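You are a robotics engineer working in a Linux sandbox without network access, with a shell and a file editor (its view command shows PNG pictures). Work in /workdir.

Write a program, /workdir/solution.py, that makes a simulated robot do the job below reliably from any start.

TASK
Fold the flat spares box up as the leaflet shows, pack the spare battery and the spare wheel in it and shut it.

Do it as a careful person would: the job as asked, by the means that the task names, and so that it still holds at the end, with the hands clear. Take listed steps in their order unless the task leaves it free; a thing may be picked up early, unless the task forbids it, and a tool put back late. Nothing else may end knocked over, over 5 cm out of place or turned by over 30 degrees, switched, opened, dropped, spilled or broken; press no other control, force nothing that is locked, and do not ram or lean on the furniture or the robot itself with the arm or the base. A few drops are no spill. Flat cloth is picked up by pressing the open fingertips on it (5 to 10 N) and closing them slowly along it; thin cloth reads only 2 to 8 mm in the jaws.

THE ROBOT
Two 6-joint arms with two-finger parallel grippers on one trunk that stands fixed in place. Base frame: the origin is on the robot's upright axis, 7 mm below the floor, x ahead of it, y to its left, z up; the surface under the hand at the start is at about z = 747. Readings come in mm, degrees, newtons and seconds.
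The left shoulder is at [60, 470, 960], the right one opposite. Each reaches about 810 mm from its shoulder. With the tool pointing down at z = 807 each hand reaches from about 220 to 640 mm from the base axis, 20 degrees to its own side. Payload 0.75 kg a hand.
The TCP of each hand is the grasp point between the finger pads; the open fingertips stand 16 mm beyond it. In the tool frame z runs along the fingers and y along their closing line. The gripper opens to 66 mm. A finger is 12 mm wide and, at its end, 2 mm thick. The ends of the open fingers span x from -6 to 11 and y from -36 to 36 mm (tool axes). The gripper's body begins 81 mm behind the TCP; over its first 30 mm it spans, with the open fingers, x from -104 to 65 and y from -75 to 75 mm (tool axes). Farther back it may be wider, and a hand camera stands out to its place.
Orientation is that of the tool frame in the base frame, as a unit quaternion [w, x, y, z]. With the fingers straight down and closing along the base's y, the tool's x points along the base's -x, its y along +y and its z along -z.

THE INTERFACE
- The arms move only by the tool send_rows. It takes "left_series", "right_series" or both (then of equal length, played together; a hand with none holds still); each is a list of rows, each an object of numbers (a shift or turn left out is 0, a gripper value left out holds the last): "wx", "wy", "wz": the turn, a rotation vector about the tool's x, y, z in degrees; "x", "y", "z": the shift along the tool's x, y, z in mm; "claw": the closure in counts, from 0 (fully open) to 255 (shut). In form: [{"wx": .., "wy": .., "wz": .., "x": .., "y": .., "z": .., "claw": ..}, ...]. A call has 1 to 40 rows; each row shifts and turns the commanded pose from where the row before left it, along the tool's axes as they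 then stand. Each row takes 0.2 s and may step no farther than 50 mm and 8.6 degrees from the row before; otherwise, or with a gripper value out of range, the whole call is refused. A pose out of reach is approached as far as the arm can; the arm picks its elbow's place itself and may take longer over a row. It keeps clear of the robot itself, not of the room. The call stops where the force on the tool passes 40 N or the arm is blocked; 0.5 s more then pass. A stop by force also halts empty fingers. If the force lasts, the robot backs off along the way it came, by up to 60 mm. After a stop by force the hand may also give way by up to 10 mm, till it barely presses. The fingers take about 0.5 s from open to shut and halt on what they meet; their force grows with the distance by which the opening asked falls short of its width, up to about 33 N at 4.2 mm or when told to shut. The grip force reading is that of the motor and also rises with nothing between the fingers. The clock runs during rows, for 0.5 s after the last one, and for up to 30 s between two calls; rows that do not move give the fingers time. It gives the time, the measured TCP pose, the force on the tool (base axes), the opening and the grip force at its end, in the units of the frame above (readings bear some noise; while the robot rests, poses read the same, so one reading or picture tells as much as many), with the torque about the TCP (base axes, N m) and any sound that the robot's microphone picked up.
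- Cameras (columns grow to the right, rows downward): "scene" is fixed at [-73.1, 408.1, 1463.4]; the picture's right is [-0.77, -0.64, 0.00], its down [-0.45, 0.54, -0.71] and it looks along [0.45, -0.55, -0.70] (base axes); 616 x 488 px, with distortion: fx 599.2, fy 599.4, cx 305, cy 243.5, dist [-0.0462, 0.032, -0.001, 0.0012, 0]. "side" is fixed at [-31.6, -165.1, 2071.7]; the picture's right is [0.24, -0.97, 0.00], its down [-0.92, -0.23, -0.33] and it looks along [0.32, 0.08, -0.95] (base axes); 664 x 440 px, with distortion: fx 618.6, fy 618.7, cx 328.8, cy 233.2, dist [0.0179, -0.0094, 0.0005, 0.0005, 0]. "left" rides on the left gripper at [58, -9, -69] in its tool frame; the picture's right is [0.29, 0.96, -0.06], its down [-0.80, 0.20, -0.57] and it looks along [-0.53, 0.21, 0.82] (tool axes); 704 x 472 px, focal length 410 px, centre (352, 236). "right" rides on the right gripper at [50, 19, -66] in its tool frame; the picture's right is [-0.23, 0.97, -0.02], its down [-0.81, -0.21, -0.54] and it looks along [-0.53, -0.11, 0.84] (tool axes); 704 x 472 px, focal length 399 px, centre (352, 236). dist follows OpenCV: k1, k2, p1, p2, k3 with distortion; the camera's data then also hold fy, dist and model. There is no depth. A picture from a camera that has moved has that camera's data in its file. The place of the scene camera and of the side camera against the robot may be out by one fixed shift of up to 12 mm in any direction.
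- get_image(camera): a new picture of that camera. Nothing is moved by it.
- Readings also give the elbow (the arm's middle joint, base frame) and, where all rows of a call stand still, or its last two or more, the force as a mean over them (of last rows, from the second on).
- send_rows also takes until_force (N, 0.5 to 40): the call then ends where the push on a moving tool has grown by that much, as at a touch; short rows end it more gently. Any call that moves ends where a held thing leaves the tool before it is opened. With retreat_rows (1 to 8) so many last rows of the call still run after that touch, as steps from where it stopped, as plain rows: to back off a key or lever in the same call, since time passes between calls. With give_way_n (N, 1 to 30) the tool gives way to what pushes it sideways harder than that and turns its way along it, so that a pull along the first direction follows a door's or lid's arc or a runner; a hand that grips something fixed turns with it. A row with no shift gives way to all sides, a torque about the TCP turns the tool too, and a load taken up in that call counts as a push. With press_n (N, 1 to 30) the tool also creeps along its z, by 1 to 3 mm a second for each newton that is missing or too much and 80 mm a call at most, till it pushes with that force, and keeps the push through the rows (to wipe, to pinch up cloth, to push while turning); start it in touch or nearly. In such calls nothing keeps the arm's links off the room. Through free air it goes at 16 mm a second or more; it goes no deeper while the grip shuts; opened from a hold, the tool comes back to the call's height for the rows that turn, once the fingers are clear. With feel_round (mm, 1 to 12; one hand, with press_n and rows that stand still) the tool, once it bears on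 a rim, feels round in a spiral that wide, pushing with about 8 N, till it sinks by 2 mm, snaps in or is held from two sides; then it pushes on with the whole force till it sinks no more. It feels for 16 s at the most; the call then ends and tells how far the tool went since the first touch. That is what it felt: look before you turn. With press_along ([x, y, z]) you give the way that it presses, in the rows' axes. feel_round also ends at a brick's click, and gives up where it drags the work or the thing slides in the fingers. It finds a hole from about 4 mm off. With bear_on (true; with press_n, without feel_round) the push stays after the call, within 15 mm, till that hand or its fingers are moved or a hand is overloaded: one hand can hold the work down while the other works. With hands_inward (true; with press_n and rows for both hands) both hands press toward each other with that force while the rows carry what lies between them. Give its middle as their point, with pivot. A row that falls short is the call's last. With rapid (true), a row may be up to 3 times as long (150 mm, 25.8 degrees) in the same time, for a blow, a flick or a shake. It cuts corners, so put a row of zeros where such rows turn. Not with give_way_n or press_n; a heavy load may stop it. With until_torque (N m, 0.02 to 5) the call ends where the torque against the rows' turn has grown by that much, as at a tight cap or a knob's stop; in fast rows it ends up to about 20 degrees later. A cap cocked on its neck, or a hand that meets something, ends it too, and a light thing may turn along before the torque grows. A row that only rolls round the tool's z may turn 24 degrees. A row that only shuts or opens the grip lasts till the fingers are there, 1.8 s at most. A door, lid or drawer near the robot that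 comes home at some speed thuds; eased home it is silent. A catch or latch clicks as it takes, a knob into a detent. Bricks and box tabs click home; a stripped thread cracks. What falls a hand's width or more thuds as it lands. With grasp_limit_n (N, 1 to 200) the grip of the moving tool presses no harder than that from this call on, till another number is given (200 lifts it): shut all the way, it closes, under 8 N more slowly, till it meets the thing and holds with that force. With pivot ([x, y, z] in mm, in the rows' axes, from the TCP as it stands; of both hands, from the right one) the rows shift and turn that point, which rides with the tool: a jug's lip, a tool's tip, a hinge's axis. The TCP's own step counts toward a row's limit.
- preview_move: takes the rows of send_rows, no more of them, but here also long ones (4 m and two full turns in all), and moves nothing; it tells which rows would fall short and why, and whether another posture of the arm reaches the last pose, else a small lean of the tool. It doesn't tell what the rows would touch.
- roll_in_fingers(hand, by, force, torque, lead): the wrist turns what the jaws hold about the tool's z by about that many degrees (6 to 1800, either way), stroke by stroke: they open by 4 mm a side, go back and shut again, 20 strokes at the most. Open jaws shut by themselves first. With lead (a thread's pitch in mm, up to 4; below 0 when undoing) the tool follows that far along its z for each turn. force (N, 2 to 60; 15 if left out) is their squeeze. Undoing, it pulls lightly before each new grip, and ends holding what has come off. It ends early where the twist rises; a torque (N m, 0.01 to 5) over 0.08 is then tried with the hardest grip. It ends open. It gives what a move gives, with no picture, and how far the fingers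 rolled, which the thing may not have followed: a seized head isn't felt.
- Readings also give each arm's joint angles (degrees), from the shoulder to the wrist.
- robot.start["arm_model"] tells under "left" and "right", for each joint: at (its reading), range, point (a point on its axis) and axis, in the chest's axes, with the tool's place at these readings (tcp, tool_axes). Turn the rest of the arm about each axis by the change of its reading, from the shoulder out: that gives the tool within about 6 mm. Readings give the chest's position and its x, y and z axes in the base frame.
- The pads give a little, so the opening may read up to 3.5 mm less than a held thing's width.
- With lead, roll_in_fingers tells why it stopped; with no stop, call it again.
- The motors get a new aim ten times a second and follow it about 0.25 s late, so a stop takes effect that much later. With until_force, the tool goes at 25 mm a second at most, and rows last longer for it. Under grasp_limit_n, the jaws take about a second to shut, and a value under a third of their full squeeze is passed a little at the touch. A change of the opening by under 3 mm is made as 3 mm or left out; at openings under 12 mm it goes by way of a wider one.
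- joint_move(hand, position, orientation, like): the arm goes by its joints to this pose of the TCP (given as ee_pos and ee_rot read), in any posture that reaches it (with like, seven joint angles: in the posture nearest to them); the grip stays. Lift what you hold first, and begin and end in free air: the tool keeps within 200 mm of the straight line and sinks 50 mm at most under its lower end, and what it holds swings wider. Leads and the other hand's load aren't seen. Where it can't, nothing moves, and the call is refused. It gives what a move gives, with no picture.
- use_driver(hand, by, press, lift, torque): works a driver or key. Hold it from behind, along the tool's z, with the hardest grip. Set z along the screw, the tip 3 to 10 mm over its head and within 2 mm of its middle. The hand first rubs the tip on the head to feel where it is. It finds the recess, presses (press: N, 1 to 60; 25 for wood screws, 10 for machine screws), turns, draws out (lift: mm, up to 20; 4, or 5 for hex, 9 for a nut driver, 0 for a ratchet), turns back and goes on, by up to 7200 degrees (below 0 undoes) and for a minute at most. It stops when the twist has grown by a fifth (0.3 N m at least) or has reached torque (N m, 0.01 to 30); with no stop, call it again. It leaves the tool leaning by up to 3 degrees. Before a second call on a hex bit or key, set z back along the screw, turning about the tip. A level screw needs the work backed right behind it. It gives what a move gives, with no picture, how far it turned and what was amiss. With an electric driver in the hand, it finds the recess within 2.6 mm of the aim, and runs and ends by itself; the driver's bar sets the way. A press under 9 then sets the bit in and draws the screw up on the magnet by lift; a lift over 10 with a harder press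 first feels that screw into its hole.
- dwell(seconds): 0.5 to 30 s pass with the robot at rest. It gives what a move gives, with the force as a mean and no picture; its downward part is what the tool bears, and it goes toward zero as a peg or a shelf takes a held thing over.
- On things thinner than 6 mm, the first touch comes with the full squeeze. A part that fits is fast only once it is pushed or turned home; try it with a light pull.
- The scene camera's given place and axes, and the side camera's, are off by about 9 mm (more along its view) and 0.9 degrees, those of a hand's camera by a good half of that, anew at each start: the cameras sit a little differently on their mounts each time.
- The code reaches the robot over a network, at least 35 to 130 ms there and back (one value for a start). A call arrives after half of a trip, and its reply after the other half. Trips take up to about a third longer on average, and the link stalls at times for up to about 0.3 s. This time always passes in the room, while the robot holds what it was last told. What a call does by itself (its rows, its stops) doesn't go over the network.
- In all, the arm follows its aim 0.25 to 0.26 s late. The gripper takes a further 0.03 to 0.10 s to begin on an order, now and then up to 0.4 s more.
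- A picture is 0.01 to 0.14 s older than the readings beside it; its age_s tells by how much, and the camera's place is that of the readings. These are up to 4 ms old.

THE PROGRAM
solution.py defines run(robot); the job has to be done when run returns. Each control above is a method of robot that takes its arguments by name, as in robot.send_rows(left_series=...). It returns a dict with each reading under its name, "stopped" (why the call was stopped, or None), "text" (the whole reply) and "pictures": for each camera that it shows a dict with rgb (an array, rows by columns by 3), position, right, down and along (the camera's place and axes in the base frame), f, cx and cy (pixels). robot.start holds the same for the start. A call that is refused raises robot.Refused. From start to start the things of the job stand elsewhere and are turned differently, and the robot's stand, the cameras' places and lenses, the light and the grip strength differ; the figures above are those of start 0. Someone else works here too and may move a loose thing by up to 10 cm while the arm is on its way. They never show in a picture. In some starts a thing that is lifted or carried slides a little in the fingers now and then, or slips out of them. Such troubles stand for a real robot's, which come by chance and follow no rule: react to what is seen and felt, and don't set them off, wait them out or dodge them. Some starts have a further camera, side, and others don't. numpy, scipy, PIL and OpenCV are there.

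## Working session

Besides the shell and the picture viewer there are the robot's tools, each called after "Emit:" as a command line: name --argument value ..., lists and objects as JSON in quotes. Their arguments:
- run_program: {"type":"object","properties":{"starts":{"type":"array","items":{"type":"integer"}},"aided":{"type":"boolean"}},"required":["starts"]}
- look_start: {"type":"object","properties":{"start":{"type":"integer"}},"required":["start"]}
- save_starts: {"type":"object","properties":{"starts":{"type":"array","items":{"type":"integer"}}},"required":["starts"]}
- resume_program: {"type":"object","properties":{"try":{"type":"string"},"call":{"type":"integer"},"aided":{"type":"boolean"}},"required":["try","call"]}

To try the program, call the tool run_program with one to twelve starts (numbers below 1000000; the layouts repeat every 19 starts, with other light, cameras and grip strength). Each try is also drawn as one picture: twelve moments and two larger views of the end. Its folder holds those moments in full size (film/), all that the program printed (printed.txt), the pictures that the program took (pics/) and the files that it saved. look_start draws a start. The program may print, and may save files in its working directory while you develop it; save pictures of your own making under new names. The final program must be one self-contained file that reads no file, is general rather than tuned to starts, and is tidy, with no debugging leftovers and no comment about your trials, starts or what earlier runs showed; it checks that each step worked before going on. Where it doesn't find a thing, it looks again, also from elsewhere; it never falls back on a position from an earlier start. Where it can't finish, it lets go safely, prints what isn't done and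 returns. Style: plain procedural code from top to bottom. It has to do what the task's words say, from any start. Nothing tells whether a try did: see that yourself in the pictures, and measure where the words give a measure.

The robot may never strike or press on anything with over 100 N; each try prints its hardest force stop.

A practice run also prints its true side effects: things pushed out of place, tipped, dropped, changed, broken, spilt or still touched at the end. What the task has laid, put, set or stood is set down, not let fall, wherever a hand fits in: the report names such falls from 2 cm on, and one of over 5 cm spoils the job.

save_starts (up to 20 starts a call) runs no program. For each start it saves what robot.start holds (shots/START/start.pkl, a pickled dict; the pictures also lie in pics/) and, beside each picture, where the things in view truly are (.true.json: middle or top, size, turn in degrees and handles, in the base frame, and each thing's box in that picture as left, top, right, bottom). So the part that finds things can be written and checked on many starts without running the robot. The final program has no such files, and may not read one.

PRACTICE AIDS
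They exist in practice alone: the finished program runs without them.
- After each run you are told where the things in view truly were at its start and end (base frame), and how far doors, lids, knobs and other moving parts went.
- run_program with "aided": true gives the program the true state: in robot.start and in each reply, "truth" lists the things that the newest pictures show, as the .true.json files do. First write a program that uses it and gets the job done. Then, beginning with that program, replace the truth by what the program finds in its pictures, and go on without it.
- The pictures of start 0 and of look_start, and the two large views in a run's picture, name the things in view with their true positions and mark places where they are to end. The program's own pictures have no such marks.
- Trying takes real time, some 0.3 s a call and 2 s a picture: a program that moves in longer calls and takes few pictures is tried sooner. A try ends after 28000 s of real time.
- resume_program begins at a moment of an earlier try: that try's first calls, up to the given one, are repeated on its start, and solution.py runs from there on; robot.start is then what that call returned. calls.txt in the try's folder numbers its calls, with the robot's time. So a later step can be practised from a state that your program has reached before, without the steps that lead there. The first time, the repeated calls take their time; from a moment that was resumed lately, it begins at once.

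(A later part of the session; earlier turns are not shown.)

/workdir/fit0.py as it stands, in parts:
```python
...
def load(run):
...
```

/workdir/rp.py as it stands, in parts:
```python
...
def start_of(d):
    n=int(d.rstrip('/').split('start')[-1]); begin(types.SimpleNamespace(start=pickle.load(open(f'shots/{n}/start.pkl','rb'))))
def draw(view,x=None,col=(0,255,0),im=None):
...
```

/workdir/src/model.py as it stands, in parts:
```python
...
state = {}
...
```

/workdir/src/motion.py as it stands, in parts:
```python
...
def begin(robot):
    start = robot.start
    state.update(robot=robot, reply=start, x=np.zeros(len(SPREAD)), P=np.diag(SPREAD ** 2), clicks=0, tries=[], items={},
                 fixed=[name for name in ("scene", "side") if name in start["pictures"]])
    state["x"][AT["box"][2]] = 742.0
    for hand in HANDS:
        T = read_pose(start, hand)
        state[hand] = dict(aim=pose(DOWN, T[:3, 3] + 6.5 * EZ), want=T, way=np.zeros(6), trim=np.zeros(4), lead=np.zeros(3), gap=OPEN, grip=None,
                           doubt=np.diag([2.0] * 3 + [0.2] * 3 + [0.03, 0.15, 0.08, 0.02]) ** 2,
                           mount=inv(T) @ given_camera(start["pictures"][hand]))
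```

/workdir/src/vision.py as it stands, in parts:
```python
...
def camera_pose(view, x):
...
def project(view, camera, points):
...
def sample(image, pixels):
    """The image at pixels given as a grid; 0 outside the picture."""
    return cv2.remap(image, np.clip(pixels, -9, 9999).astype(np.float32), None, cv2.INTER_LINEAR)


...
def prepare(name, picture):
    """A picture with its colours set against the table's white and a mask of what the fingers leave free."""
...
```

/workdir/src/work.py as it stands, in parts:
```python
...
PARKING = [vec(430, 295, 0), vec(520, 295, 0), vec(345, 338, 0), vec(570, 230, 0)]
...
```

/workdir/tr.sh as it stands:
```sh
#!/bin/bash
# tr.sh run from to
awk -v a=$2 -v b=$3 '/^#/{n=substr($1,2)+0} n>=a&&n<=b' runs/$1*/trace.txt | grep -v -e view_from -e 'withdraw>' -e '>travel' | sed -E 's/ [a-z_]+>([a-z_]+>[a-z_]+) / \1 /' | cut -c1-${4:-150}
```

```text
truly, at the end (base frame, mm): flat spares box middle [354.0, 101.0, 735.0], turned -180.0 degrees; spare battery middle [379.0, 123.0, 746.0], turned -2.0 degrees; flat spares box inside top [354.0, 100.0, 737.0], turned -180.0 degrees; spare wheel middle [323.0, 69.0, 746.0], turned -111.0 degrees; flat spares box wall top middle [354.0, 195.0, 784.0], turned to 85.2 degrees (shut 90.0, open 0.0); flat spares box front wall middle [354.0, 198.0, 760.0], turned to 89.4 degrees (shut 90.0, open 0.0); flat spares box lid flap middle [354.0, 188.0, 763.0], turned to 89.5 degrees (shut 90.0, open 0.0); flat spares box inner wall middle [354.0, 191.0, 760.0], turned to 93.9 degrees (shut 90.0, open 0.0); flat spares box right front ear middle [291.0, 195.0, 760.0], turned to 89.6 degrees (shut 90.0, open 0.0); flat spares box left front ear middle [416.0, 195.0, 760.0], turned to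 89.6 degrees (shut 90.0, open 0.0); flat spares box lid middle [354.0, 96.0, 783.0], turned to 90.5 degrees (shut 90.0, open 0.0); flat spares box right lid wing middle [268.0, 99.0, 764.0], turned to 92.0 degrees (shut 90.0, open 0.0); flat spares box right side middle [262.0, 101.0, 760.0], turned to 89.1 degrees (shut 90.0, open 0.0); flat spares box left lid wing middle [440.0, 100.0, 764.0], turned to 93.7 degrees (shut 90.0, open 0.0); flat spares box left side middle [446.0, 102.0, 760.0], turned to 89.1 degrees (shut 90.0, open 0.0)
truly, parts that move: flat spares box inner wall turns from 90 (shut) to 0 (open) degrees: 0 at the start, 0 to 109.3 on the way, 93.9 at the end; flat spares box wall top turns from 90 (shut) to 0 (open) degrees: -0 at the start, -0.1 to 97.1 on the way, 85.2 at the end; flat spares box right side turns from 90 (shut) to 0 (open) degrees: 0 at the start, -1.7 to 152.4 on the way, 89.1 at the end; flat spares box front wall turns from 90 (shut) to 0 (open) degrees: -0 at the start, -0 to 90.5 on the way, 89.4 at the end; flat spares box left side turns from 90 (shut) to 0 (open) degrees: 0 at the start, -1.7 to 151 on the way, 89.1 at the end; flat spares box back wall turns from 90 (shut) to 0 (open) degrees: -0 at the start, -6.9 to 90.5 on the way, 89.6 at the end; flat spares box right front ear turns from 90 (shut) to 0 (open) degrees: -0 at the start, -50.9 to 143.7 on the way, 89.6 at the end; flat spares box left front ear turns from 90 (shut) to 0 (open) degrees: -0 at the start, -45.6 to 155.5 on the way, 89.6 at the end

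start 48: the program ran to its end; ended at 1696 s after 806 calls; force stops 0; side effects: none; picture: runs/070_start48/film.png
truly, at the start (base frame, mm): flat spares box middle [390.0, -187.0, 735.0], turned 179.0 degrees; spare battery middle [449.0, 105.0, 743.0], turned -31.0 degrees; flat spares box inside top [390.0, -189.0, 737.0], turned 179.0 degrees; spare wheel middle [343.0, 54.0, 743.0], turned -85.0 degrees; flat spares box right side middle [274.0, -185.0, 735.0], turned to 0.0 degrees (shut 90.0, open 0.0); flat spares box right front ear middle [276.0, -63.0, 735.0], turned to -0.0 degrees (shut 90.0, open 0.0); flat spares box front wall middle [392.0, -66.0, 735.0], turned to -0.0 degrees (shut 90.0, open 0.0); flat spares box right back ear middle [272.0, -305.0, 735.0], turned to 0.0 degrees (shut 90.0, open 0.0); flat spares box wall top middle [392.0, -39.0, 735.0], turned to -0.0 degrees (shut 90.0, open 0.0); flat spares box back wall middle [388.0, -308.0, 735.0], turned to -0.0 degrees (shut 90.0, open 0.0); flat spares box inner wall middle [392.0, -12.0, 735.0], turned to 0.0 degrees (shut 90.0, open 0.0); flat spares box left side middle [505.0, -189.0, 735.0], turned to 0.0 degrees (shut 90.0, open 0.0); flat spares box left front ear middle [507.0, -66.0, 735.0], turned to -0.0 degrees (shut 90.0, open 0.0); flat spares box left back ear middle [503.0, -309.0, 735.0], turned to 0.0 degrees (shut 90.0, open 0.0); flat spares box right lid wing middle [280.0, -425.0, 735.0], turned to 0.0 degrees (shut 90.0, open 0.0); flat spares box lid middle [386.0, -423.0, 735.0], turned to 0.0 degrees (shut 90.0, open 0.0)
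truly, at the end (base frame, mm): flat spares box middle [354.0, 105.0, 735.0], turned 180.0 degrees; spare battery middle [377.0, 124.0, 746.0], turned 0.0 degrees; flat spares box inside top [354.0, 104.0, 737.0], turned 180.0 degrees; spare wheel middle [324.0, 70.0, 746.0], turned -83.0 degrees; flat spares box wall top middle [354.0, 199.0, 784.0], turned to 88.4 degrees (shut 90.0, open 0.0); flat spares box front wall middle [354.0, 202.0, 760.0], turned to 89.4 degrees (shut 90.0, open 0.0); flat spares box inner wall middle [354.0, 195.0, 760.0], turned to 90.8 degrees (shut 90.0, open 0.0); flat spares box right front ear middle [291.0, 199.0, 760.0], turned to 89.6 degrees (shut 90.0, open 0.0); flat spares box lid flap middle [354.0, 191.0, 763.0], turned to 86.8 degrees (shut 90.0, open 0.0); flat spares box left front ear middle [416.0, 199.0, 760.0], turned to 89.6 degrees (shut 90.0, open 0.0); spares box leaflet middle [688.0, -343.0, 867.0], turned -88.0 degrees; flat spares box lid middle [354.0, 98.0, 783.0], turned to 92.8 degrees (shut 90.0, open 0.0); flat spares box right lid wing middle [268.0, 101.0, 764.0], turned to 92.7 degrees (shut 90.0, open 0.0); flat spares box right side middle [262.0, 105.0, 760.0], turned to 89.5 degrees (shut 90.0, open 0.0); flat spares box left lid wing middle [440.0, 101.0, 764.0], turned to 92.1 degrees (shut 90.0, open 0.0); flat spares box left side middle [445.0, 105.0, 760.0], turned to 89.5 degrees (shut 90.0, open 0.0)
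truly, parts that move: flat spares box right side turns from 90 (shut) to 0 (open) degrees: 0 at the start, -1.8 to 151.3 on the way, 89.5 at the end; flat spares box right front ear turns from 90 (shut) to 0 (open) degrees: -0 at the start, -47 to 144.5 on the way, 89.6 at the end; flat spares box front wall turns from 90 (shut) to 0 (open) degrees: -0 at the start, -0 to 90.5 on the way, 89.4 at the end; flat spares box right back ear turns from 90 (shut) to 0 (open) degrees: 0 at the start, -47.1 to 155.4 on the way, 90 at the end; flat spares box wall top turns from 90 (shut) to 0 (open) degrees: -0 at the start, -0 to 97.4 on the way, 88.4 at the end; flat spares box back wall turns from 90 (shut) to 0 (open) degrees: -0 at the start, -6.6 to 90.6 on the way, 87.4 at the end; flat spares box inner wall turns from 90 (shut) to 0 (open) degrees: 0 at the start, -0.1 to 109.4 on the way, 90.8 at the end; flat spares box left side turns from 90 (shut) to 0 (open) degrees: 0 at the start, 0 to 152.4 on the way, 89.5 at the end

start 52: the program ran to its end; ended at 1656 s after 761 calls; force stops 0; side effects: none; picture: runs/070_start52/film.png
truly, at the start (base frame, mm): flat spares box middle [322.0, -132.0, 738.0], turned 179.0 degrees; spare battery middle [424.0, 113.0, 746.0], turned -39.0 degrees; flat spares box inside top [322.0, -134.0, 740.0], turned 179.0 degrees; spare wheel middle [336.0, 127.0, 745.0], turned -91.0 degrees; flat spares box inner wall middle [325.0, 43.0, 738.0], turned to 0.0 degrees (shut 90.0, open 0.0); flat spares box wall top middle [324.0, 16.0, 738.0], turned to -0.0 degrees (shut 90.0, open 0.0); flat spares box left front ear middle [439.0, -12.0, 738.0], turned to -0.0 degrees (shut 90.0, open 0.0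); flat spares box front wall middle [324.0, -12.0, 738.0], turned to -0.0 degrees (shut 90.0, open 0.0); flat spares box left side middle [438.0, -134.0, 738.0], turned to 0.0 degrees (shut 90.0, open 0.0); flat spares box right side middle [207.0, -131.0, 738.0], turned to 0.0 degrees (shut 90.0, open 0.0); flat spares box back wall middle [321.0, -253.0, 738.0], turned to -0.0 degrees (shut 90.0, open 0.0); flat spares box right front ear middle [208.0, -8.0, 738.0], turned to -0.0 degrees (shut 90.0, open 0.0); flat spares box left back ear middle [436.0, -254.0, 738.0], turned to 0.0 degrees (shut 90.0, open 0.0); flat spares box right back ear middle [205.0, -251.0, 738.0], turned to 0.0 degrees (shut 90.0, open 0.0); flat spares box lid middle [319.0, -369.0, 738.0], turned to 0.0 degrees (shut 90.0, open 0.0); flat spares box left lid wing middle [425.0, -373.0, 738.0], turned to 0.0 degrees (shut 90.0, open 0.0)
truly, at the end (base frame, mm): flat spares box middle [358.0, 99.0, 738.0], turned -180.0 degrees; spare battery middle [383.0, 118.0, 749.0], turned 0.0 degrees; flat spares box inside top [358.0, 97.0, 740.0], turned -180.0 degrees; spare wheel middle [327.0, 64.0, 748.0], turned -91.0 degrees; flat spares box wall top middle [358.0, 192.0, 786.0], turned to 90.3 degrees (shut 90.0, open 0.0); flat spares box front wall middle [358.0, 196.0, 763.0], turned to 89.4 degrees (shut 90.0, open 0.0); flat spares box inner wall middle [358.0, 189.0, 763.0], turned to 88.8 degrees (shut 90.0, open 0.0); flat spares box lid flap middle [358.0, 184.0, 766.0], turned to 86.8 degrees (shut 90.0, open 0.0); flat spares box right front ear middle [295.0, 192.0, 763.0], turned to 89.6 degrees (shut 90.0, open 0.0); flat spares box left front ear middle [420.0, 192.0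, 763.0], turned to 89.6 degrees (shut 90.0, open 0.0); flat spares box lid middle [358.0, 92.0, 786.0], turned to 92.8 degrees (shut 90.0, open 0.0); flat spares box right lid wing middle [272.0, 95.0, 767.0], turned to 92.4 degrees (shut 90.0, open 0.0); flat spares box right side middle [266.0, 99.0, 763.0], turned to 89.5 degrees (shut 90.0, open 0.0); flat spares box left lid wing middle [444.0, 95.0, 767.0], turned to 93.4 degrees (shut 90.0, open 0.0); flat spares box left side middle [450.0, 99.0, 763.0], turned to 89.6 degrees (shut 90.0, open 0.0)
truly, parts that move: flat spares box inner wall turns from 90 (shut) to 0 (open) degrees: 0 at the start, -0.1 to 109.3 on the way, 88.8 at the end; flat spares box wall top turns from 90 (shut) to 0 (open) degrees: -0 at the start, -0 to 97.4 on the way, 90.3 at the end; flat spares box left front ear turns from 90 (shut) to 0 (open) degrees: -0 at the start, -60.3 to 155.4 on the way, 89.6 at the end; flat spares box front wall turns from 90 (shut) to 0 (open) degrees: -0 at the start, -0 to 90.5 on the way, 89.4 at the end; flat spares box left side turns from 90 (shut) to 0 (open) degrees: 0 at the start, -1.8 to 155.3 on the way, 89.6 at the end; flat spares box right side turns from 90 (shut) to 0 (open) degrees: 0 at the start, -1.6 to 150.7 on the way, 89.5 at the end; flat spares box back wall turns from 90 (shut) to 0 (open) degrees: -0 at the start, -7.9 to 90.5 on the way, 87.4 at the end; flat spares box right front ear turns from 90 (shut) to 0 (open) degrees: -0 at the start, -44.8 to 147.7 on the way, 89.6 at the end

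start 53: the program ran to its end; ended at 1756 s after 820 calls; force stops 0; side effects: none; picture: runs/070_start53/film.png
truly, at the start (base frame, mm): flat spares box middle [326.0, -178.0, 741.0], turned 175.0 degrees; spare battery middle [430.0, 103.0, 749.0], turned -42.0 degrees; flat spares box inside top [326.0, -179.0, 742.0], turned 175.0 degrees; spare wheel middle [293.0, 127.0, 748.0], turned -95.0 degrees; flat spares box inner wall middle [342.0, -3.0, 741.0], turned to 0.0 degrees (shut 90.0, open 0.0); flat spares box wall top middle [339.0, -30.0, 741.0], turned to -0.0 degrees (shut 90.0, open 0.0); flat spares box front wall middle [337.0, -58.0, 741.0], turned to -0.0 degrees (shut 90.0, open 0.0); flat spares box left side middle [441.0, -188.0, 741.0], turned to 0.0 degrees (shut 90.0, open 0.0); flat spares box left front ear middle [452.0, -66.0, 741.0], turned to -0.0 degrees (shut 90.0, open 0.0); flat spares box back wall middle [315.0, -298.0, 741.0], turned to -0.0 degrees (shut 90.0, open 0.0); flat spares box left back ear middle [430.0, -308.0, 741.0], turned to 0.0 degrees (shut 90.0, open 0.0); flat spares box right side middle [211.0, -167.0, 741.0], turned to 0.0 degrees (shut 90.0, open 0.0); flat spares box right front ear middle [222.0, -45.0, 741.0], turned to -0.0 degrees (shut 90.0, open 0.0); flat spares box right back ear middle [200.0, -287.0, 741.0], turned to 0.0 degrees (shut 90.0, open 0.0); spares box leaflet middle [645.0, -188.0, 872.0], turned -110.0 degrees; flat spares box lid middle [304.0, -413.0, 741.0], turned to 0.0 degrees (shut 90.0, open 0.0)
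truly, at the end (base frame, mm): flat spares box middle [357.0, 100.0, 741.0], turned 180.0 degrees; spare battery middle [379.0, 121.0, 752.0], turned -1.0 degrees; flat spares box inside top [357.0, 99.0, 742.0], turned 180.0 degrees; spare wheel middle [327.0, 67.0, 751.0], turned -95.0 degrees; flat spares box wall top middle [358.0, 194.0, 789.0], turned to 86.6 degrees (shut 90.0, open 0.0); flat spares box front wall middle [358.0, 197.0, 765.0], turned to 89.4 degrees (shut 90.0, open 0.0); flat spares box inner wall middle [358.0, 190.0, 766.0], turned to 92.5 degrees (shut 90.0, open 0.0); flat spares box lid flap middle [358.0, 186.0, 769.0], turned to 88.9 degrees (shut 90.0, open 0.0); flat spares box right front ear middle [295.0, 194.0, 765.0], turned to 89.6 degrees (shut 90.0, open 0.0); flat spares box left front ear middle [420.0, 194.0, 765.0], turned to 89.6 degrees (shut 90.0, open 0.0); flat spares box lid middle [357.0, 95.0, 789.0], turned to 91.1 degrees (shut 90.0, open 0.0); flat spares box right lid wing middle [271.0, 98.0, 770.0], turned to 92.4 degrees (shut 90.0, open 0.0); flat spares box right side middle [266.0, 101.0, 765.0], turned to 89.5 degrees (shut 90.0, open 0.0); flat spares box left lid wing middle [443.0, 98.0, 770.0], turned to 93.4 degrees (shut 90.0, open 0.0); flat spares box left side middle [449.0, 100.0, 765.0], turned to 89.2 degrees (shut 90.0, open 0.0); spares box leaflet middle [645.0, -189.0, 872.0], turned -110.0 degrees
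truly, parts that move: flat spares box inner wall turns from 90 (shut) to 0 (open) degrees: 0 at the start, 0 to 109.4 on the way, 92.5 at the end; flat spares box wall top turns from 90 (shut) to 0 (open) degrees: -0 at the start, -0.1 to 97.5 on the way, 86.6 at the end; flat spares box front wall turns from 90 (shut) to 0 (open) degrees: -0 at the start, -0.3 to 90.5 on the way, 89.4 at the end; flat spares box left side turns from 90 (shut) to 0 (open) degrees: 0 at the start, -1.7 to 150.1 on the way, 89.2 at the end; flat spares box left front ear turns from 90 (shut) to 0 (open) degrees: -0 at the start, -41.4 to 155.4 on the way, 89.6 at the end; flat spares box back wall turns from 90 (shut) to 0 (open) degrees: -0 at the start, -6.4 to 90.6 on the way, 89.1 at the end; flat spares box left back ear turns from 90 (shut) to 0 (open) degrees: 0 at the start, -41.6 to 155.7 on the way, 89.5 at the end; flat spares box right side turns from 90 (shut) to 0 (open) degrees: 0 at the start, -4.1 to 150.5 on the way, 89.5 at the end

start 54: the program ran to its end; ended at 1783 s after 833 calls; force stops 0; side effects: none; picture: runs/070_start54/film.png
truly, at the start (base frame, mm): flat spares box middle [284.0, -156.0, 745.0], turned 179.0 degrees; spare battery middle [373.0, 132.0, 753.0], turned 13.0 degrees; flat spares box inside top [283.0, -157.0, 746.0], turned 179.0 degrees; spare wheel middle [281.0, 101.0, 753.0], turned -122.0 degrees; flat spares box inner wall middle [288.0, 19.0, 745.0], turned to 0.0 degrees (shut 90.0, open 0.0); flat spares box wall top middle [287.0, -8.0, 745.0], turned to -0.0 degrees (shut 90.0, open 0.0); flat spares box front wall middle [287.0, -35.0, 745.0], turned to -0.0 degrees (shut 90.0, open 0.0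); flat spares box left front ear middle [402.0, -36.0, 745.0], turned to -0.0 degrees (shut 90.0, open 0.0); flat spares box left side middle [399.0, -159.0, 745.0], turned to 0.0 degrees (shut 90.0, open 0.0); flat spares box left back ear middle [396.0, -279.0, 745.0], turned to 0.0 degrees (shut 90.0, open 0.0); flat spares box back wall middle [280.0, -276.0, 745.0], turned to -0.0 degrees (shut 90.0, open 0.0); flat spares box right front ear middle [171.0, -30.0, 745.0], turned to -0.0 degrees (shut 90.0, open 0.0); flat spares box left lid wing middle [383.0, -398.0, 745.0], turned to 0.0 degrees (shut 90.0, open 0.0); flat spares box lid middle [277.0, -392.0, 745.0], turned to 0.0 degrees (shut 90.0, open 0.0); flat spares box right back ear middle [165.0, -273.0, 745.0], turned to 0.0 degrees (shut 90.0, open 0.0); flat spares box right side middle [168.0, -153.0, 745.0], turned to -0.0 degrees (shut 90.0, open 0.0)
truly, at the end (base frame, mm): flat spares box middle [356.0, 102.0, 745.0], turned 180.0 degrees; spare battery middle [382.0, 127.0, 756.0], turned 0.0 degrees; flat spares box inside top [356.0, 100.0, 746.0], turned 180.0 degrees; spare wheel middle [322.0, 68.0, 756.0], turned -122.0 degrees; flat spares box wall top middle [356.0, 195.0, 793.0], turned to 84.4 degrees (shut 90.0, open 0.0); flat spares box front wall middle [356.0, 199.0, 769.0], turned to 89.4 degrees (shut 90.0, open 0.0); flat spares box inner wall middle [356.0, 192.0, 770.0], turned to 94.7 degrees (shut 90.0, open 0.0); flat spares box lid flap middle [356.0, 187.0, 773.0], turned to 87.0 degrees (shut 90.0, open 0.0); flat spares box right front ear middle [294.0, 196.0, 769.0], turned to 89.6 degrees (shut 90.0, open 0.0); flat spares box left front ear middle [419.0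, 195.0, 769.0], turned to 89.6 degrees (shut 90.0, open 0.0); spares box leaflet middle [655.0, -278.0, 876.0], turned -95.0 degrees; flat spares box lid middle [356.0, 95.0, 793.0], turned to 92.6 degrees (shut 90.0, open 0.0); flat spares box right lid wing middle [269.0, 99.0, 774.0], turned to 92.5 degrees (shut 90.0, open 0.0); flat spares box right side middle [264.0, 102.0, 769.0], turned to 89.9 degrees (shut 90.0, open 0.0); flat spares box left lid wing middle [441.0, 97.0, 774.0], turned to 94.8 degrees (shut 90.0, open 0.0); flat spares box left side middle [447.0, 101.0, 769.0], turned to 89.4 degrees (shut 90.0, open 0.0)
truly, parts that move: flat spares box inner wall turns from 90 (shut) to 0 (open) degrees: 0 at the start, -0.2 to 109 on the way, 94.7 at the end; flat spares box wall top turns from 90 (shut) to 0 (open) degrees: -0 at the start, -0.1 to 97.5 on the way, 84.4 at the end; flat spares box front wall turns from 90 (shut) to 0 (open) degrees: -0 at the start, -0 to 90.5 on the way, 89.4 at the end; flat spares box left front ear turns from 90 (shut) to 0 (open) degrees: -0 at the start, -56.1 to 155.4 on the way, 89.6 at the end; flat spares box left side turns from 90 (shut) to 0 (open) degrees: 0 at the start, 0 to 154 on the way, 89.4 at the end; flat spares box left back ear turns from 90 (shut) to 0 (open) degrees: 0 at the start, -56 to 155.7 on the way, 90.1 at the end; flat spares box back wall turns from 90 (shut) to 0 (open) degrees: -0 at the start, -6.7 to 90.6 on the way, 87.4 at the end; flat spares box right front ear turns from 90 (shut) to 0 (open) degrees: -0 at the start, -46.6 to 146.5 on the way, 89.6 at the end
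```

```bash
cd /workdir && for d in runs/070_*; do echo "## $d"; grep -E "Trying|stopped|heard|ERR|FAILED| [0-5][0-9]?% " $d/out.txt | cut -c1-130; tail -2 $d/out.txt | head -1 | cut -c1-120; done
```

```text
## runs/070_start38
   #447 ['lock_front', 'seat_tabs'] heard: click, click
 #819 74% (355,104,1) back=90 lid=90(92) flap=96(88) nfe=97(90) ffe=97(90)
## runs/070_start41
   #425 ['lock_front', 'roll_front'] stopped in row 3 (left hand): the held thing left the tool; the commanded pose is now the mea
   #431 ['lock_front', 'seat_tabs'] heard: click, click
 #802 66% (355,102,0) back=90 lid=90(92) flap=93(88) ffe=97(90)
## runs/070_start42
   #442 ['lock_front', 'seat_tabs'] heard: click, click
 #801 76% (355,103,0) back=91 lid=90(93) flap=101(87)
## runs/070_start43
   #445 ['lock_front', 'roll_front'] stopped in row 3 (left hand): the held thing left the tool; the commanded pose is now the mea
   #473 ['lock_front', 'seat_tabs'] heard: click, click
Trying to pack the battery: the left hand has no hold of the battery.
 #884 73% (350,104,0) back=90 lid=91 flap=97(87) ffe=96(90)
## runs/070_start44
   #407 ['lock_front', 'roll_front'] stopped in row 3 (left hand): the held thing left the tool; the commanded pose is now the mea
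   #414 ['lock_front', 'seat_tabs'] heard: click, click
 #784 71% (354,101,0) back=90 lid=90(93) flap=104(87) nfe=97(90) ffe=84(90)
## runs/070_start47
Trying to clear a place for folding: the left hand fell short.
   #431 ['seat_tabs', 'stay'] heard: click, click
 #806 68% (356,101,1) back=90 lid=90 flap=101(90) nfe=96(90) nw=87(92) ffe=84(90)
## runs/070_start48
   #426 ['lock_front', 'seat_tabs'] heard: click, click
 #800 67% (353,101,0) back=91 lid=89(93) flap=75(87) nfe=96(90) ffe=96(90)
## runs/070_start52
   #391 ['lock_front', 'seat_tabs'] heard: click, click
 #755 67% (355,103,0) back=91 lid=90(93) flap=92(87) nw=93 ffe=96(90)
## runs/070_start53
   #431 ['lock_front', 'seat_tabs'] heard: click, click
 #814 63% (356,102,0) back=91 lid=89(91) flap=77(89) nfe=97(90)
## runs/070_start54
   #422 ['lock_front', 'roll_front'] stopped in row 3 (left hand): the held thing left the tool; the commanded pose is now the mea
   #429 ['lock_front', 'seat_tabs'] heard: click, click
Trying to pack the battery: the left hand has no hold of the battery.
 #827 75% (353,102,0) back=91 lid=89(93) flap=76(87) nfe=97(90)
```

View /workdir/runs/070_start38/film.png

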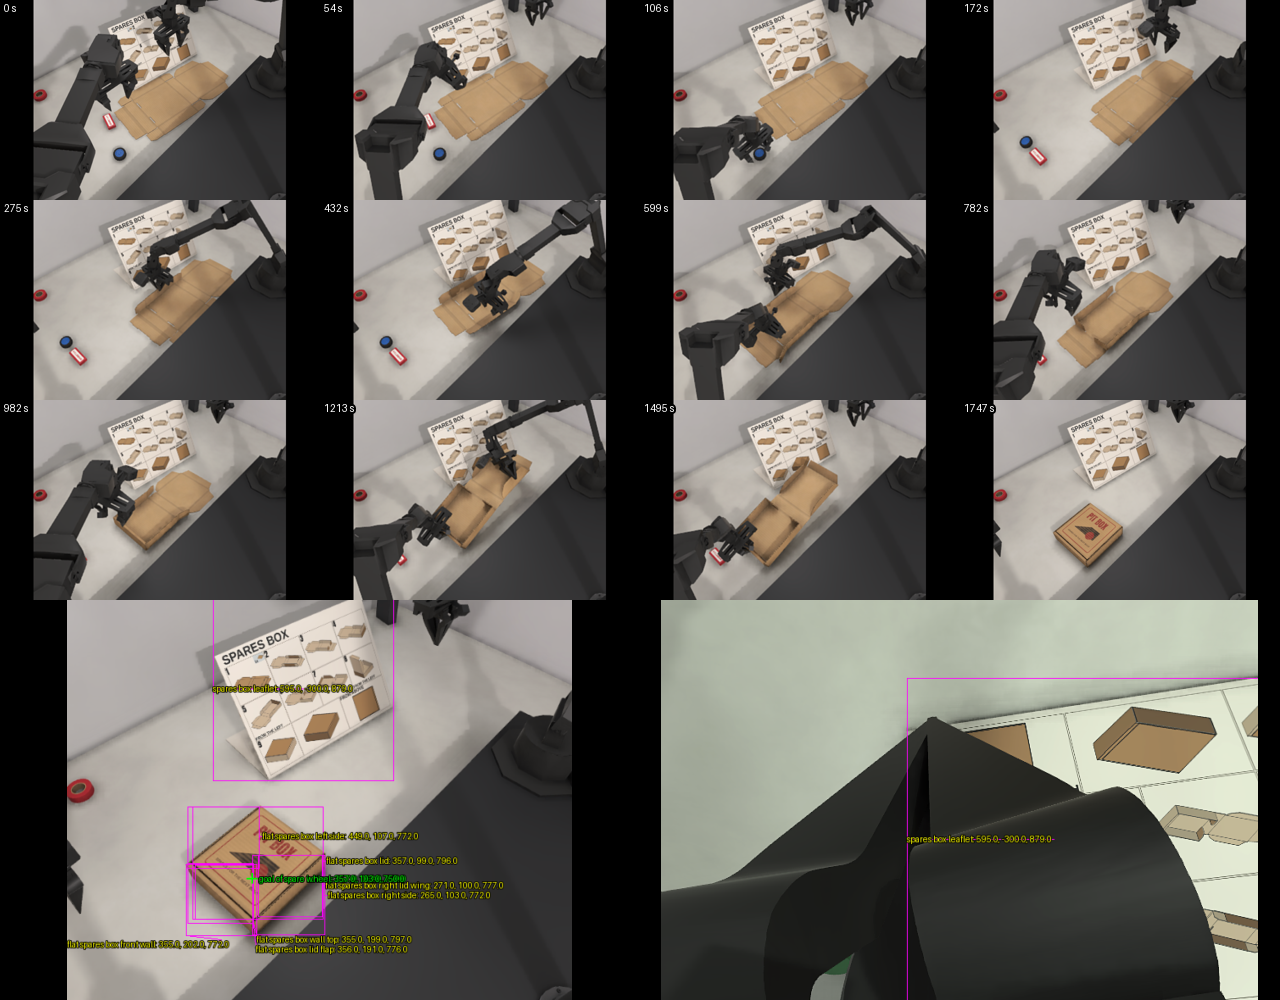

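```bash
cd /workdir && sed -n '/^== 9/,/^== 10/p' runs/070_start43/out.txt | cut -c1-140; ./tr.sh 070_start43 436 475 150; sed -n '/^== 1 /,/^== 2/p' runs/070_start47/out.txt; sed -n '/^== 18/,/^== 19/p' runs/070_start43/out.txt runs/070_start54/out.txt | cut -c1-100
```

```text
== 9 roll and lock the front wall #390 t791
 #396 82% (342,11,1)
 #425 79% (342,12,0) front=13
   #445 ['lock_front', 'roll_front'] stopped in row 3 (left hand): the held thing left the tool; the commanded pose is now the measured one
 #461 73% (342,12,0) front=92(90)
   #473 ['lock_front', 'seat_tabs'] heard: click, click
 #494 80% (340,10,0) front=92(89)
 #517 78% (340,9,0) front=92(89)
== 10 fold the far back ear #517 t1068
#436 arrive>settle l g0/20 F(5,-2,-7) m(-1,0,0) | (340,16,1) 0
#437 arrive>settle l g0/20 F(1,-1,-7) m(0,1,-1) | (340,16,1) 0
#438 roll_front>arrive l g0/20 F(-6,2,4) m(0,2,0) | (340,16,1) 0
#439 lock_front>roll_front l g0/20 F(-6,4,4) m(0,2,1) | (340,16,1) 0
#440 lock_front>roll_front l g56/0 F(-7,7,0) m(1,1,1) | (340,16,1) 0 inner=6 rim=7 front=83 nfe=89 ns=87
#441 lock_front>roll_front l g57/1 F(-4,4,7) m(3,-4,7) | (340,16,1) 0 rim=75 inner=12 front=90
#442 lock_front>roll_front l g47/1 F(-5,7,11) m(2,1,2) | (340,16,1) 0 rim=89 front=84 inner=27 fs=90 ns=90
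#443 lock_front>roll_front l g43/2 F(-2,4,8) m(2,1,1) | (340,16,1) 0 front=87 rim=91 inner=38 ffe=90
#444 lock_front>roll_front l g34/1 F(-5,5,7) m(0,-1,2) | (340,16,1) 0 rim=97 inner=42
#445 lock_front>roll_front l g24/4 F(4,-4,5) m(0,-2,1) | (340,16,1) 0 inner=56
    stopped in row 3 (left hand): the held thing left the tool; the commanded pose is now the measured one
#446 lock_front>roll_front l g24/3 F(-3,3,2) m(0,-2,1) r g0/20 F(3,4,12) m(0,0,0) | (340,16,1) 0
#447 lock_front>roll_front l g27/5 F(-3,4,7) m(0,0,6) | (340,16,1) 0
#448 roll_front>insist l g26/3 F(-2,5,7) m(1,0,2) | (340,16,1) 0 inner=60 front=89
#449 lock_front>seat_tabs l g16/24 F(3,-5,1) m(1,-4,1) | (340,16,1) 0 inner=92 rim=77
#450 seat_tabs>wait | (341,15,0) 0 inner=109 rim=71
#451 seat_tabs>stay l g10/12 F(-4,4,0) m(3,-1,1) | (341,15,0) 0 rim=70
#452 lock_front>seat_tabs l g9/11 F(0,0,19) m(2,0,0) | (341,15,0) 0 inner=101 rim=79
#453 seat_tabs>stay l g9/10 F(-8,8,6) m(2,0,0) | (341,15,0) 0
#454 let_go>stay l g31/0 F(-4,9,7) m(3,3,0) | (341,15,0) 0
#455 let_go>shift_hand l g32/0 F(-1,1,-6) m(3,-2,2) | (341,15,0) 0
#463 hold_down>arrive r g0/20 F(1,1,4) m(2,3,9) | (340,14,0) 0
#464 arrive>settle r g0/20 F(1,1,4) m(0,0,0) | (340,14,0) 0
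#465 hold_down>arrive r g0/20 F(1,1,5) m(0,0,0) | (340,14,0) 0
#466 hold_down>stay r g0/19 F(5,8,14) m(0,0,0) | (340,14,0) 0
#468 lock_front>arrive l g40/0 F(2,-2,4) m(-1,2,0) | (340,14,0) 0
#469 arrive>settle l g40/0 F(-7,8,1) m(0,1,0) | (340,14,0) 0
#470 arrive>settle l g40/0 F(-7,9,1) m(0,1,0) | (340,14,0) 0
#471 arrive>settle l g40/0 F(-6,9,1) m(0,0,0) | (340,14,0) 0
#472 lock_front>arrive l g40/0 F(3,-2,3) m(-1,-1,0) | (340,14,0) 0
#473 lock_front>seat_tabs l g8/25 F(8,-13,0) m(0,-2,-1) | (340,14,0) 0
    heard: click, click
#474 seat_tabs>stay l g8/25 F(4,-5,3) m(0,-2,-1) | (340,14,0) 0
#475 lock_front>seat_tabs l g8/25 F(3,-5,27) m(0,-1,5) | (340,14,0) 0
== 1 clear a place for folding #31 t72
   #59 ['carry', 'arrive'] left hand out of reach, approached as far as the arm can: row 6 (row 6: the arm would meet the robot's body; short by 3.0 mm and 0.0 degrees)
Trying to clear a place for folding: the left hand fell short.
== 2 raise the far side #89 t154
== 18 pack the battery #762 t1640
 #768 71% (353,98,0) nfe=95(90)
Trying to pack the battery: the left hand has no hold of the battery.
 #791 70% (353,98,0) nfe=95(90)
== 19 pack the wheel #810 t1718
== 18 pack the battery #702 t1534
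 #708 61% (354,98,0) nfe=97(90)
Trying to pack the battery: the left hand has no hold of the battery.
 #734 64% (354,97,0) nfe=97(90)
== 19 pack the wheel #753 t1614
```

```bash
cd /workdir && ./tr.sh 070_start47 54 88 110 | cut -d'|' -f1 | tr '\n' ';' ; echo; echo; ./tr.sh 070_start43 769 786 100| cut -d'|' -f1 | tr '\n' ';'; echo; echo; ./tr.sh 070_start54 709 728 100| cut -d'|' -f1 | tr '\n' ';'; ls runs/070_start43 runs/070_start43/pics | head -30 | tr '\n' ' '; ls runs/070_start43/pics | wc -l
```

```text
#57 carry>arrive l g66/0 F(2,-3,4) m(0,1,-1) ;#58 arrive>settle l g66/0 F(0,0,-4) m(0,0,0) ;#59 carry>arrive l g66/0 F(1,-3,4) m(0,0,4) ;    left hand out of reach, approached as far as the arm can: row 6 (row 6: the arm would meet the robot's bod;#62 let_go>stay l g66/0 F(2,-3,4) m(0,0,0) ;#63 let_go>shift_hand l g66/0 F(0,1,-7) m(-1,0,-1) ;#75 carry>arrive l g66/0 F(1,-2,3) m(-1,1,-1) ;#76 arrive>settle l g66/0 F(-4,8,2) m(-1,1,-1) ;#77 arrive>settle l g66/0 F(-1,2,-7) m(-1,0,0) ;#78 arrive>settle l g66/0 F(-1,0,-5) m(0,-1,0) ;#79 arrive>settle l g66/0 F(4,-8,-5) m(0,0,0) ;#80 carry>arrive l g66/0 F(0,0,4) m(0,2,3) ;#81 carry>stay l g51/16 F(0,0,3) m(1,0,2) ;#82 clear_the_way>carry l g51/16 F(-9,4,3) m(-2,1,-2) ;#83 clear_the_way>carry l g51/16 F(-6,1,7) m(-2,2,1) ;#84 let_go>stay l g66/0 F(3,-2,0) m(-2,1,1) ;#85 let_go>shift_hand l g66/0 F(-3,1,-6) m(3,0,1) ;

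#776 carry>arrive l g56/0 F(2,-1,3) m(0,1,-1) ;#777 arrive>settle l g56/0 F(3,-2,-5) m(-1,0,0) ;#778 carry>arrive l g56/0 F(1,0,4) m(-2,0,-1) ;#779 carry>stay l g0/15 F(4,-2,6) m(-1,1,-2) ;#782 let_go>stay l g0/14 F(4,-1,6) m(-1,1,-2) ;#783 let_go>shift_hand l g0/14 F(-2,1,-6) m(0,0,-2) ;

#716 carry>arrive l g55/0 F(2,-2,4) m(1,1,-2) ;#717 arrive>settle l g55/0 F(2,0,-4) m(-1,2,-2) ;#718 arrive>settle l g55/0 F(8,-4,-5) m(0,0,-1) ;#719 arrive>settle l g55/0 F(7,-3,-6) m(0,0,1) ;#720 arrive>settle l g55/0 F(-6,4,3) m(0,0,0) ;#721 carry>arrive l g55/0 F(2,0,3) m(3,0,2) ;#722 carry>stay l g0/0 F(1,1,3) m(0,0,-1) ;#725 let_go>stay l g0/0 F(-1,1,3) m(0,0,-1) ;#726 let_go>shift_hand l g0/0 F(-2,1,-5) m(1,1,1) ;runs/070_start43: calls.txt film film.png log.pkl mark_0.pkl mark_1.pkl mark_10.pkl mark_11.pkl mark_12.pkl mark_13.pkl mark_14.pkl mark_15.pkl mark_16.pkl mark_17.pkl mark_18.pkl mark_19.pkl mark_2.pkl mark_20.pkl mark_21.pkl mark_3.pkl mark_4.pkl mark_5.pkl mark_6.pkl mark_7.pkl mark_8.pkl mark_9.pkl out.txt pics printed.txt 270
```

```bash
cd /workdir && python3 - <<'E'
import glob,cv2,numpy as np,re
ims=[]
for d,a,b in (('070_start43',769,800),('070_start54',709,742)):
    L=[l for l in open(f'runs/{d}/calls.txt')]
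    idx=[int(re.match(r'\D*(\d+)',l)[1]) for l in L if 'get_image' in l]
    P=sorted(glob.glob(f'runs/{d}/pics/*.png')); P=[p for p in P if not p.split('/')[-1].startswith('000')]
    print(len(idx),len(P))
    sel=[(i,p) for i,p in zip(idx,P) if a<=i<=b]
    for i,p in [sel[k] for k in (0,2,5,7) if k<len(sel)]:
        im=cv2.resize(cv2.imread(p),(352,236)); cv2.putText(im,f'{d[-2:]} #{i}',(5,20),0,0.6,(0,0,255),2); ims.append(im)
cv2.imwrite('m.png',np.vstack([np.hstack(ims[:4]),np.hstack(ims[4:8])]))
E
```

```text
131 131
129 129
```

View /workdir/m.png

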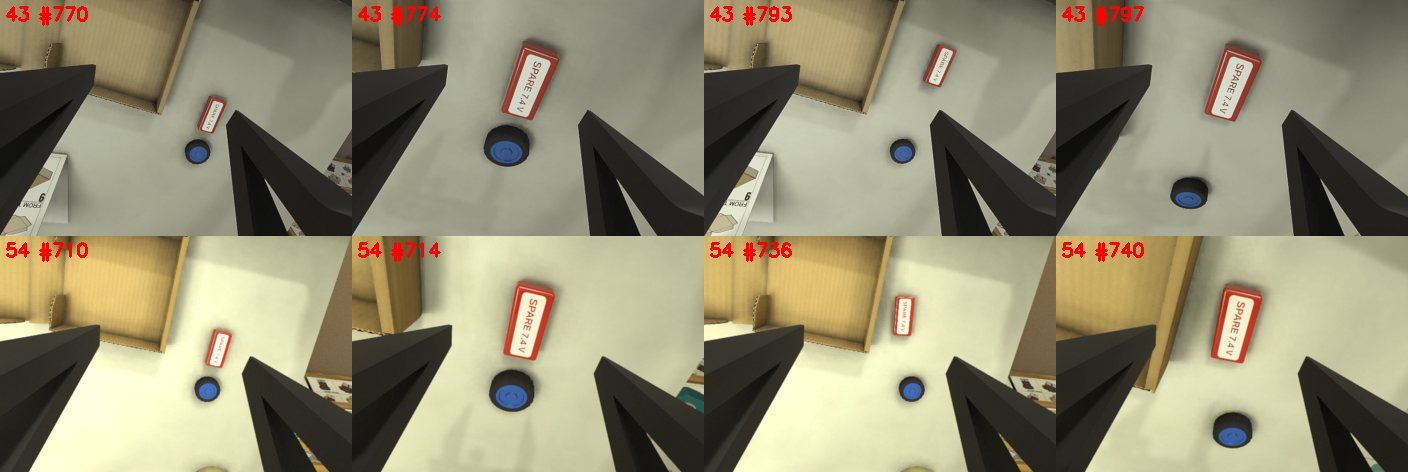

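```bash
cd /workdir && cat lib.py | head -20 && python3 - <<'E'
exec(open('rp.py').read())
import os
acc=[];ims=[]
for n in sorted(map(int,os.listdir('shots'))):
    begin(types.SimpleNamespace(start=pickle.load(open(f'shots/{n}/start.pkl','rb'))))
    if 'side' not in state['fixed']: continue
    v=prepare('side',state['reply']['pictures']['side'])
    g=np.stack(np.meshgrid(np.arange(850,100,-4.),np.arange(760,-760,-4.),[745.],indexing='ij'),-1)[:,:,0]
    im=sample(v['rgb'],project(v,camera_pose(v,state['x']),g))[:,:,::-1].copy()
    for p in PARKING[:3]: cv2.circle(im,(int((760-p[1])/4),int((850-p[0])/4)),10,(0,255,0),1)
    cv2.rectangle(im,(int((760-215)/4),int((850-520)/4)),(int((760+520)/4),int((850-172)/4)),(255,0,0),1)
    cv2.putText(im,str(n),(3,15),0,0.5,(0,0,255),1); ims.append(im)
print(len(ims))
ims=ims[:24]
while len(ims)%4: ims.append(ims[0]*0)
cv2.imwrite('m.png',np.vstack([np.hstack(ims[k:k+4]) for k in range(0,len(ims),4)]))
E
```

```text
import pickle,numpy as np,cv2,sys,glob,json
exec(''.join(open(f'/workdir/src/{p}.py').read() for p in ['kin','model','motion','vision','work']))
np.set_printoptions(suppress=True,linewidth=200,precision=1)
40
```

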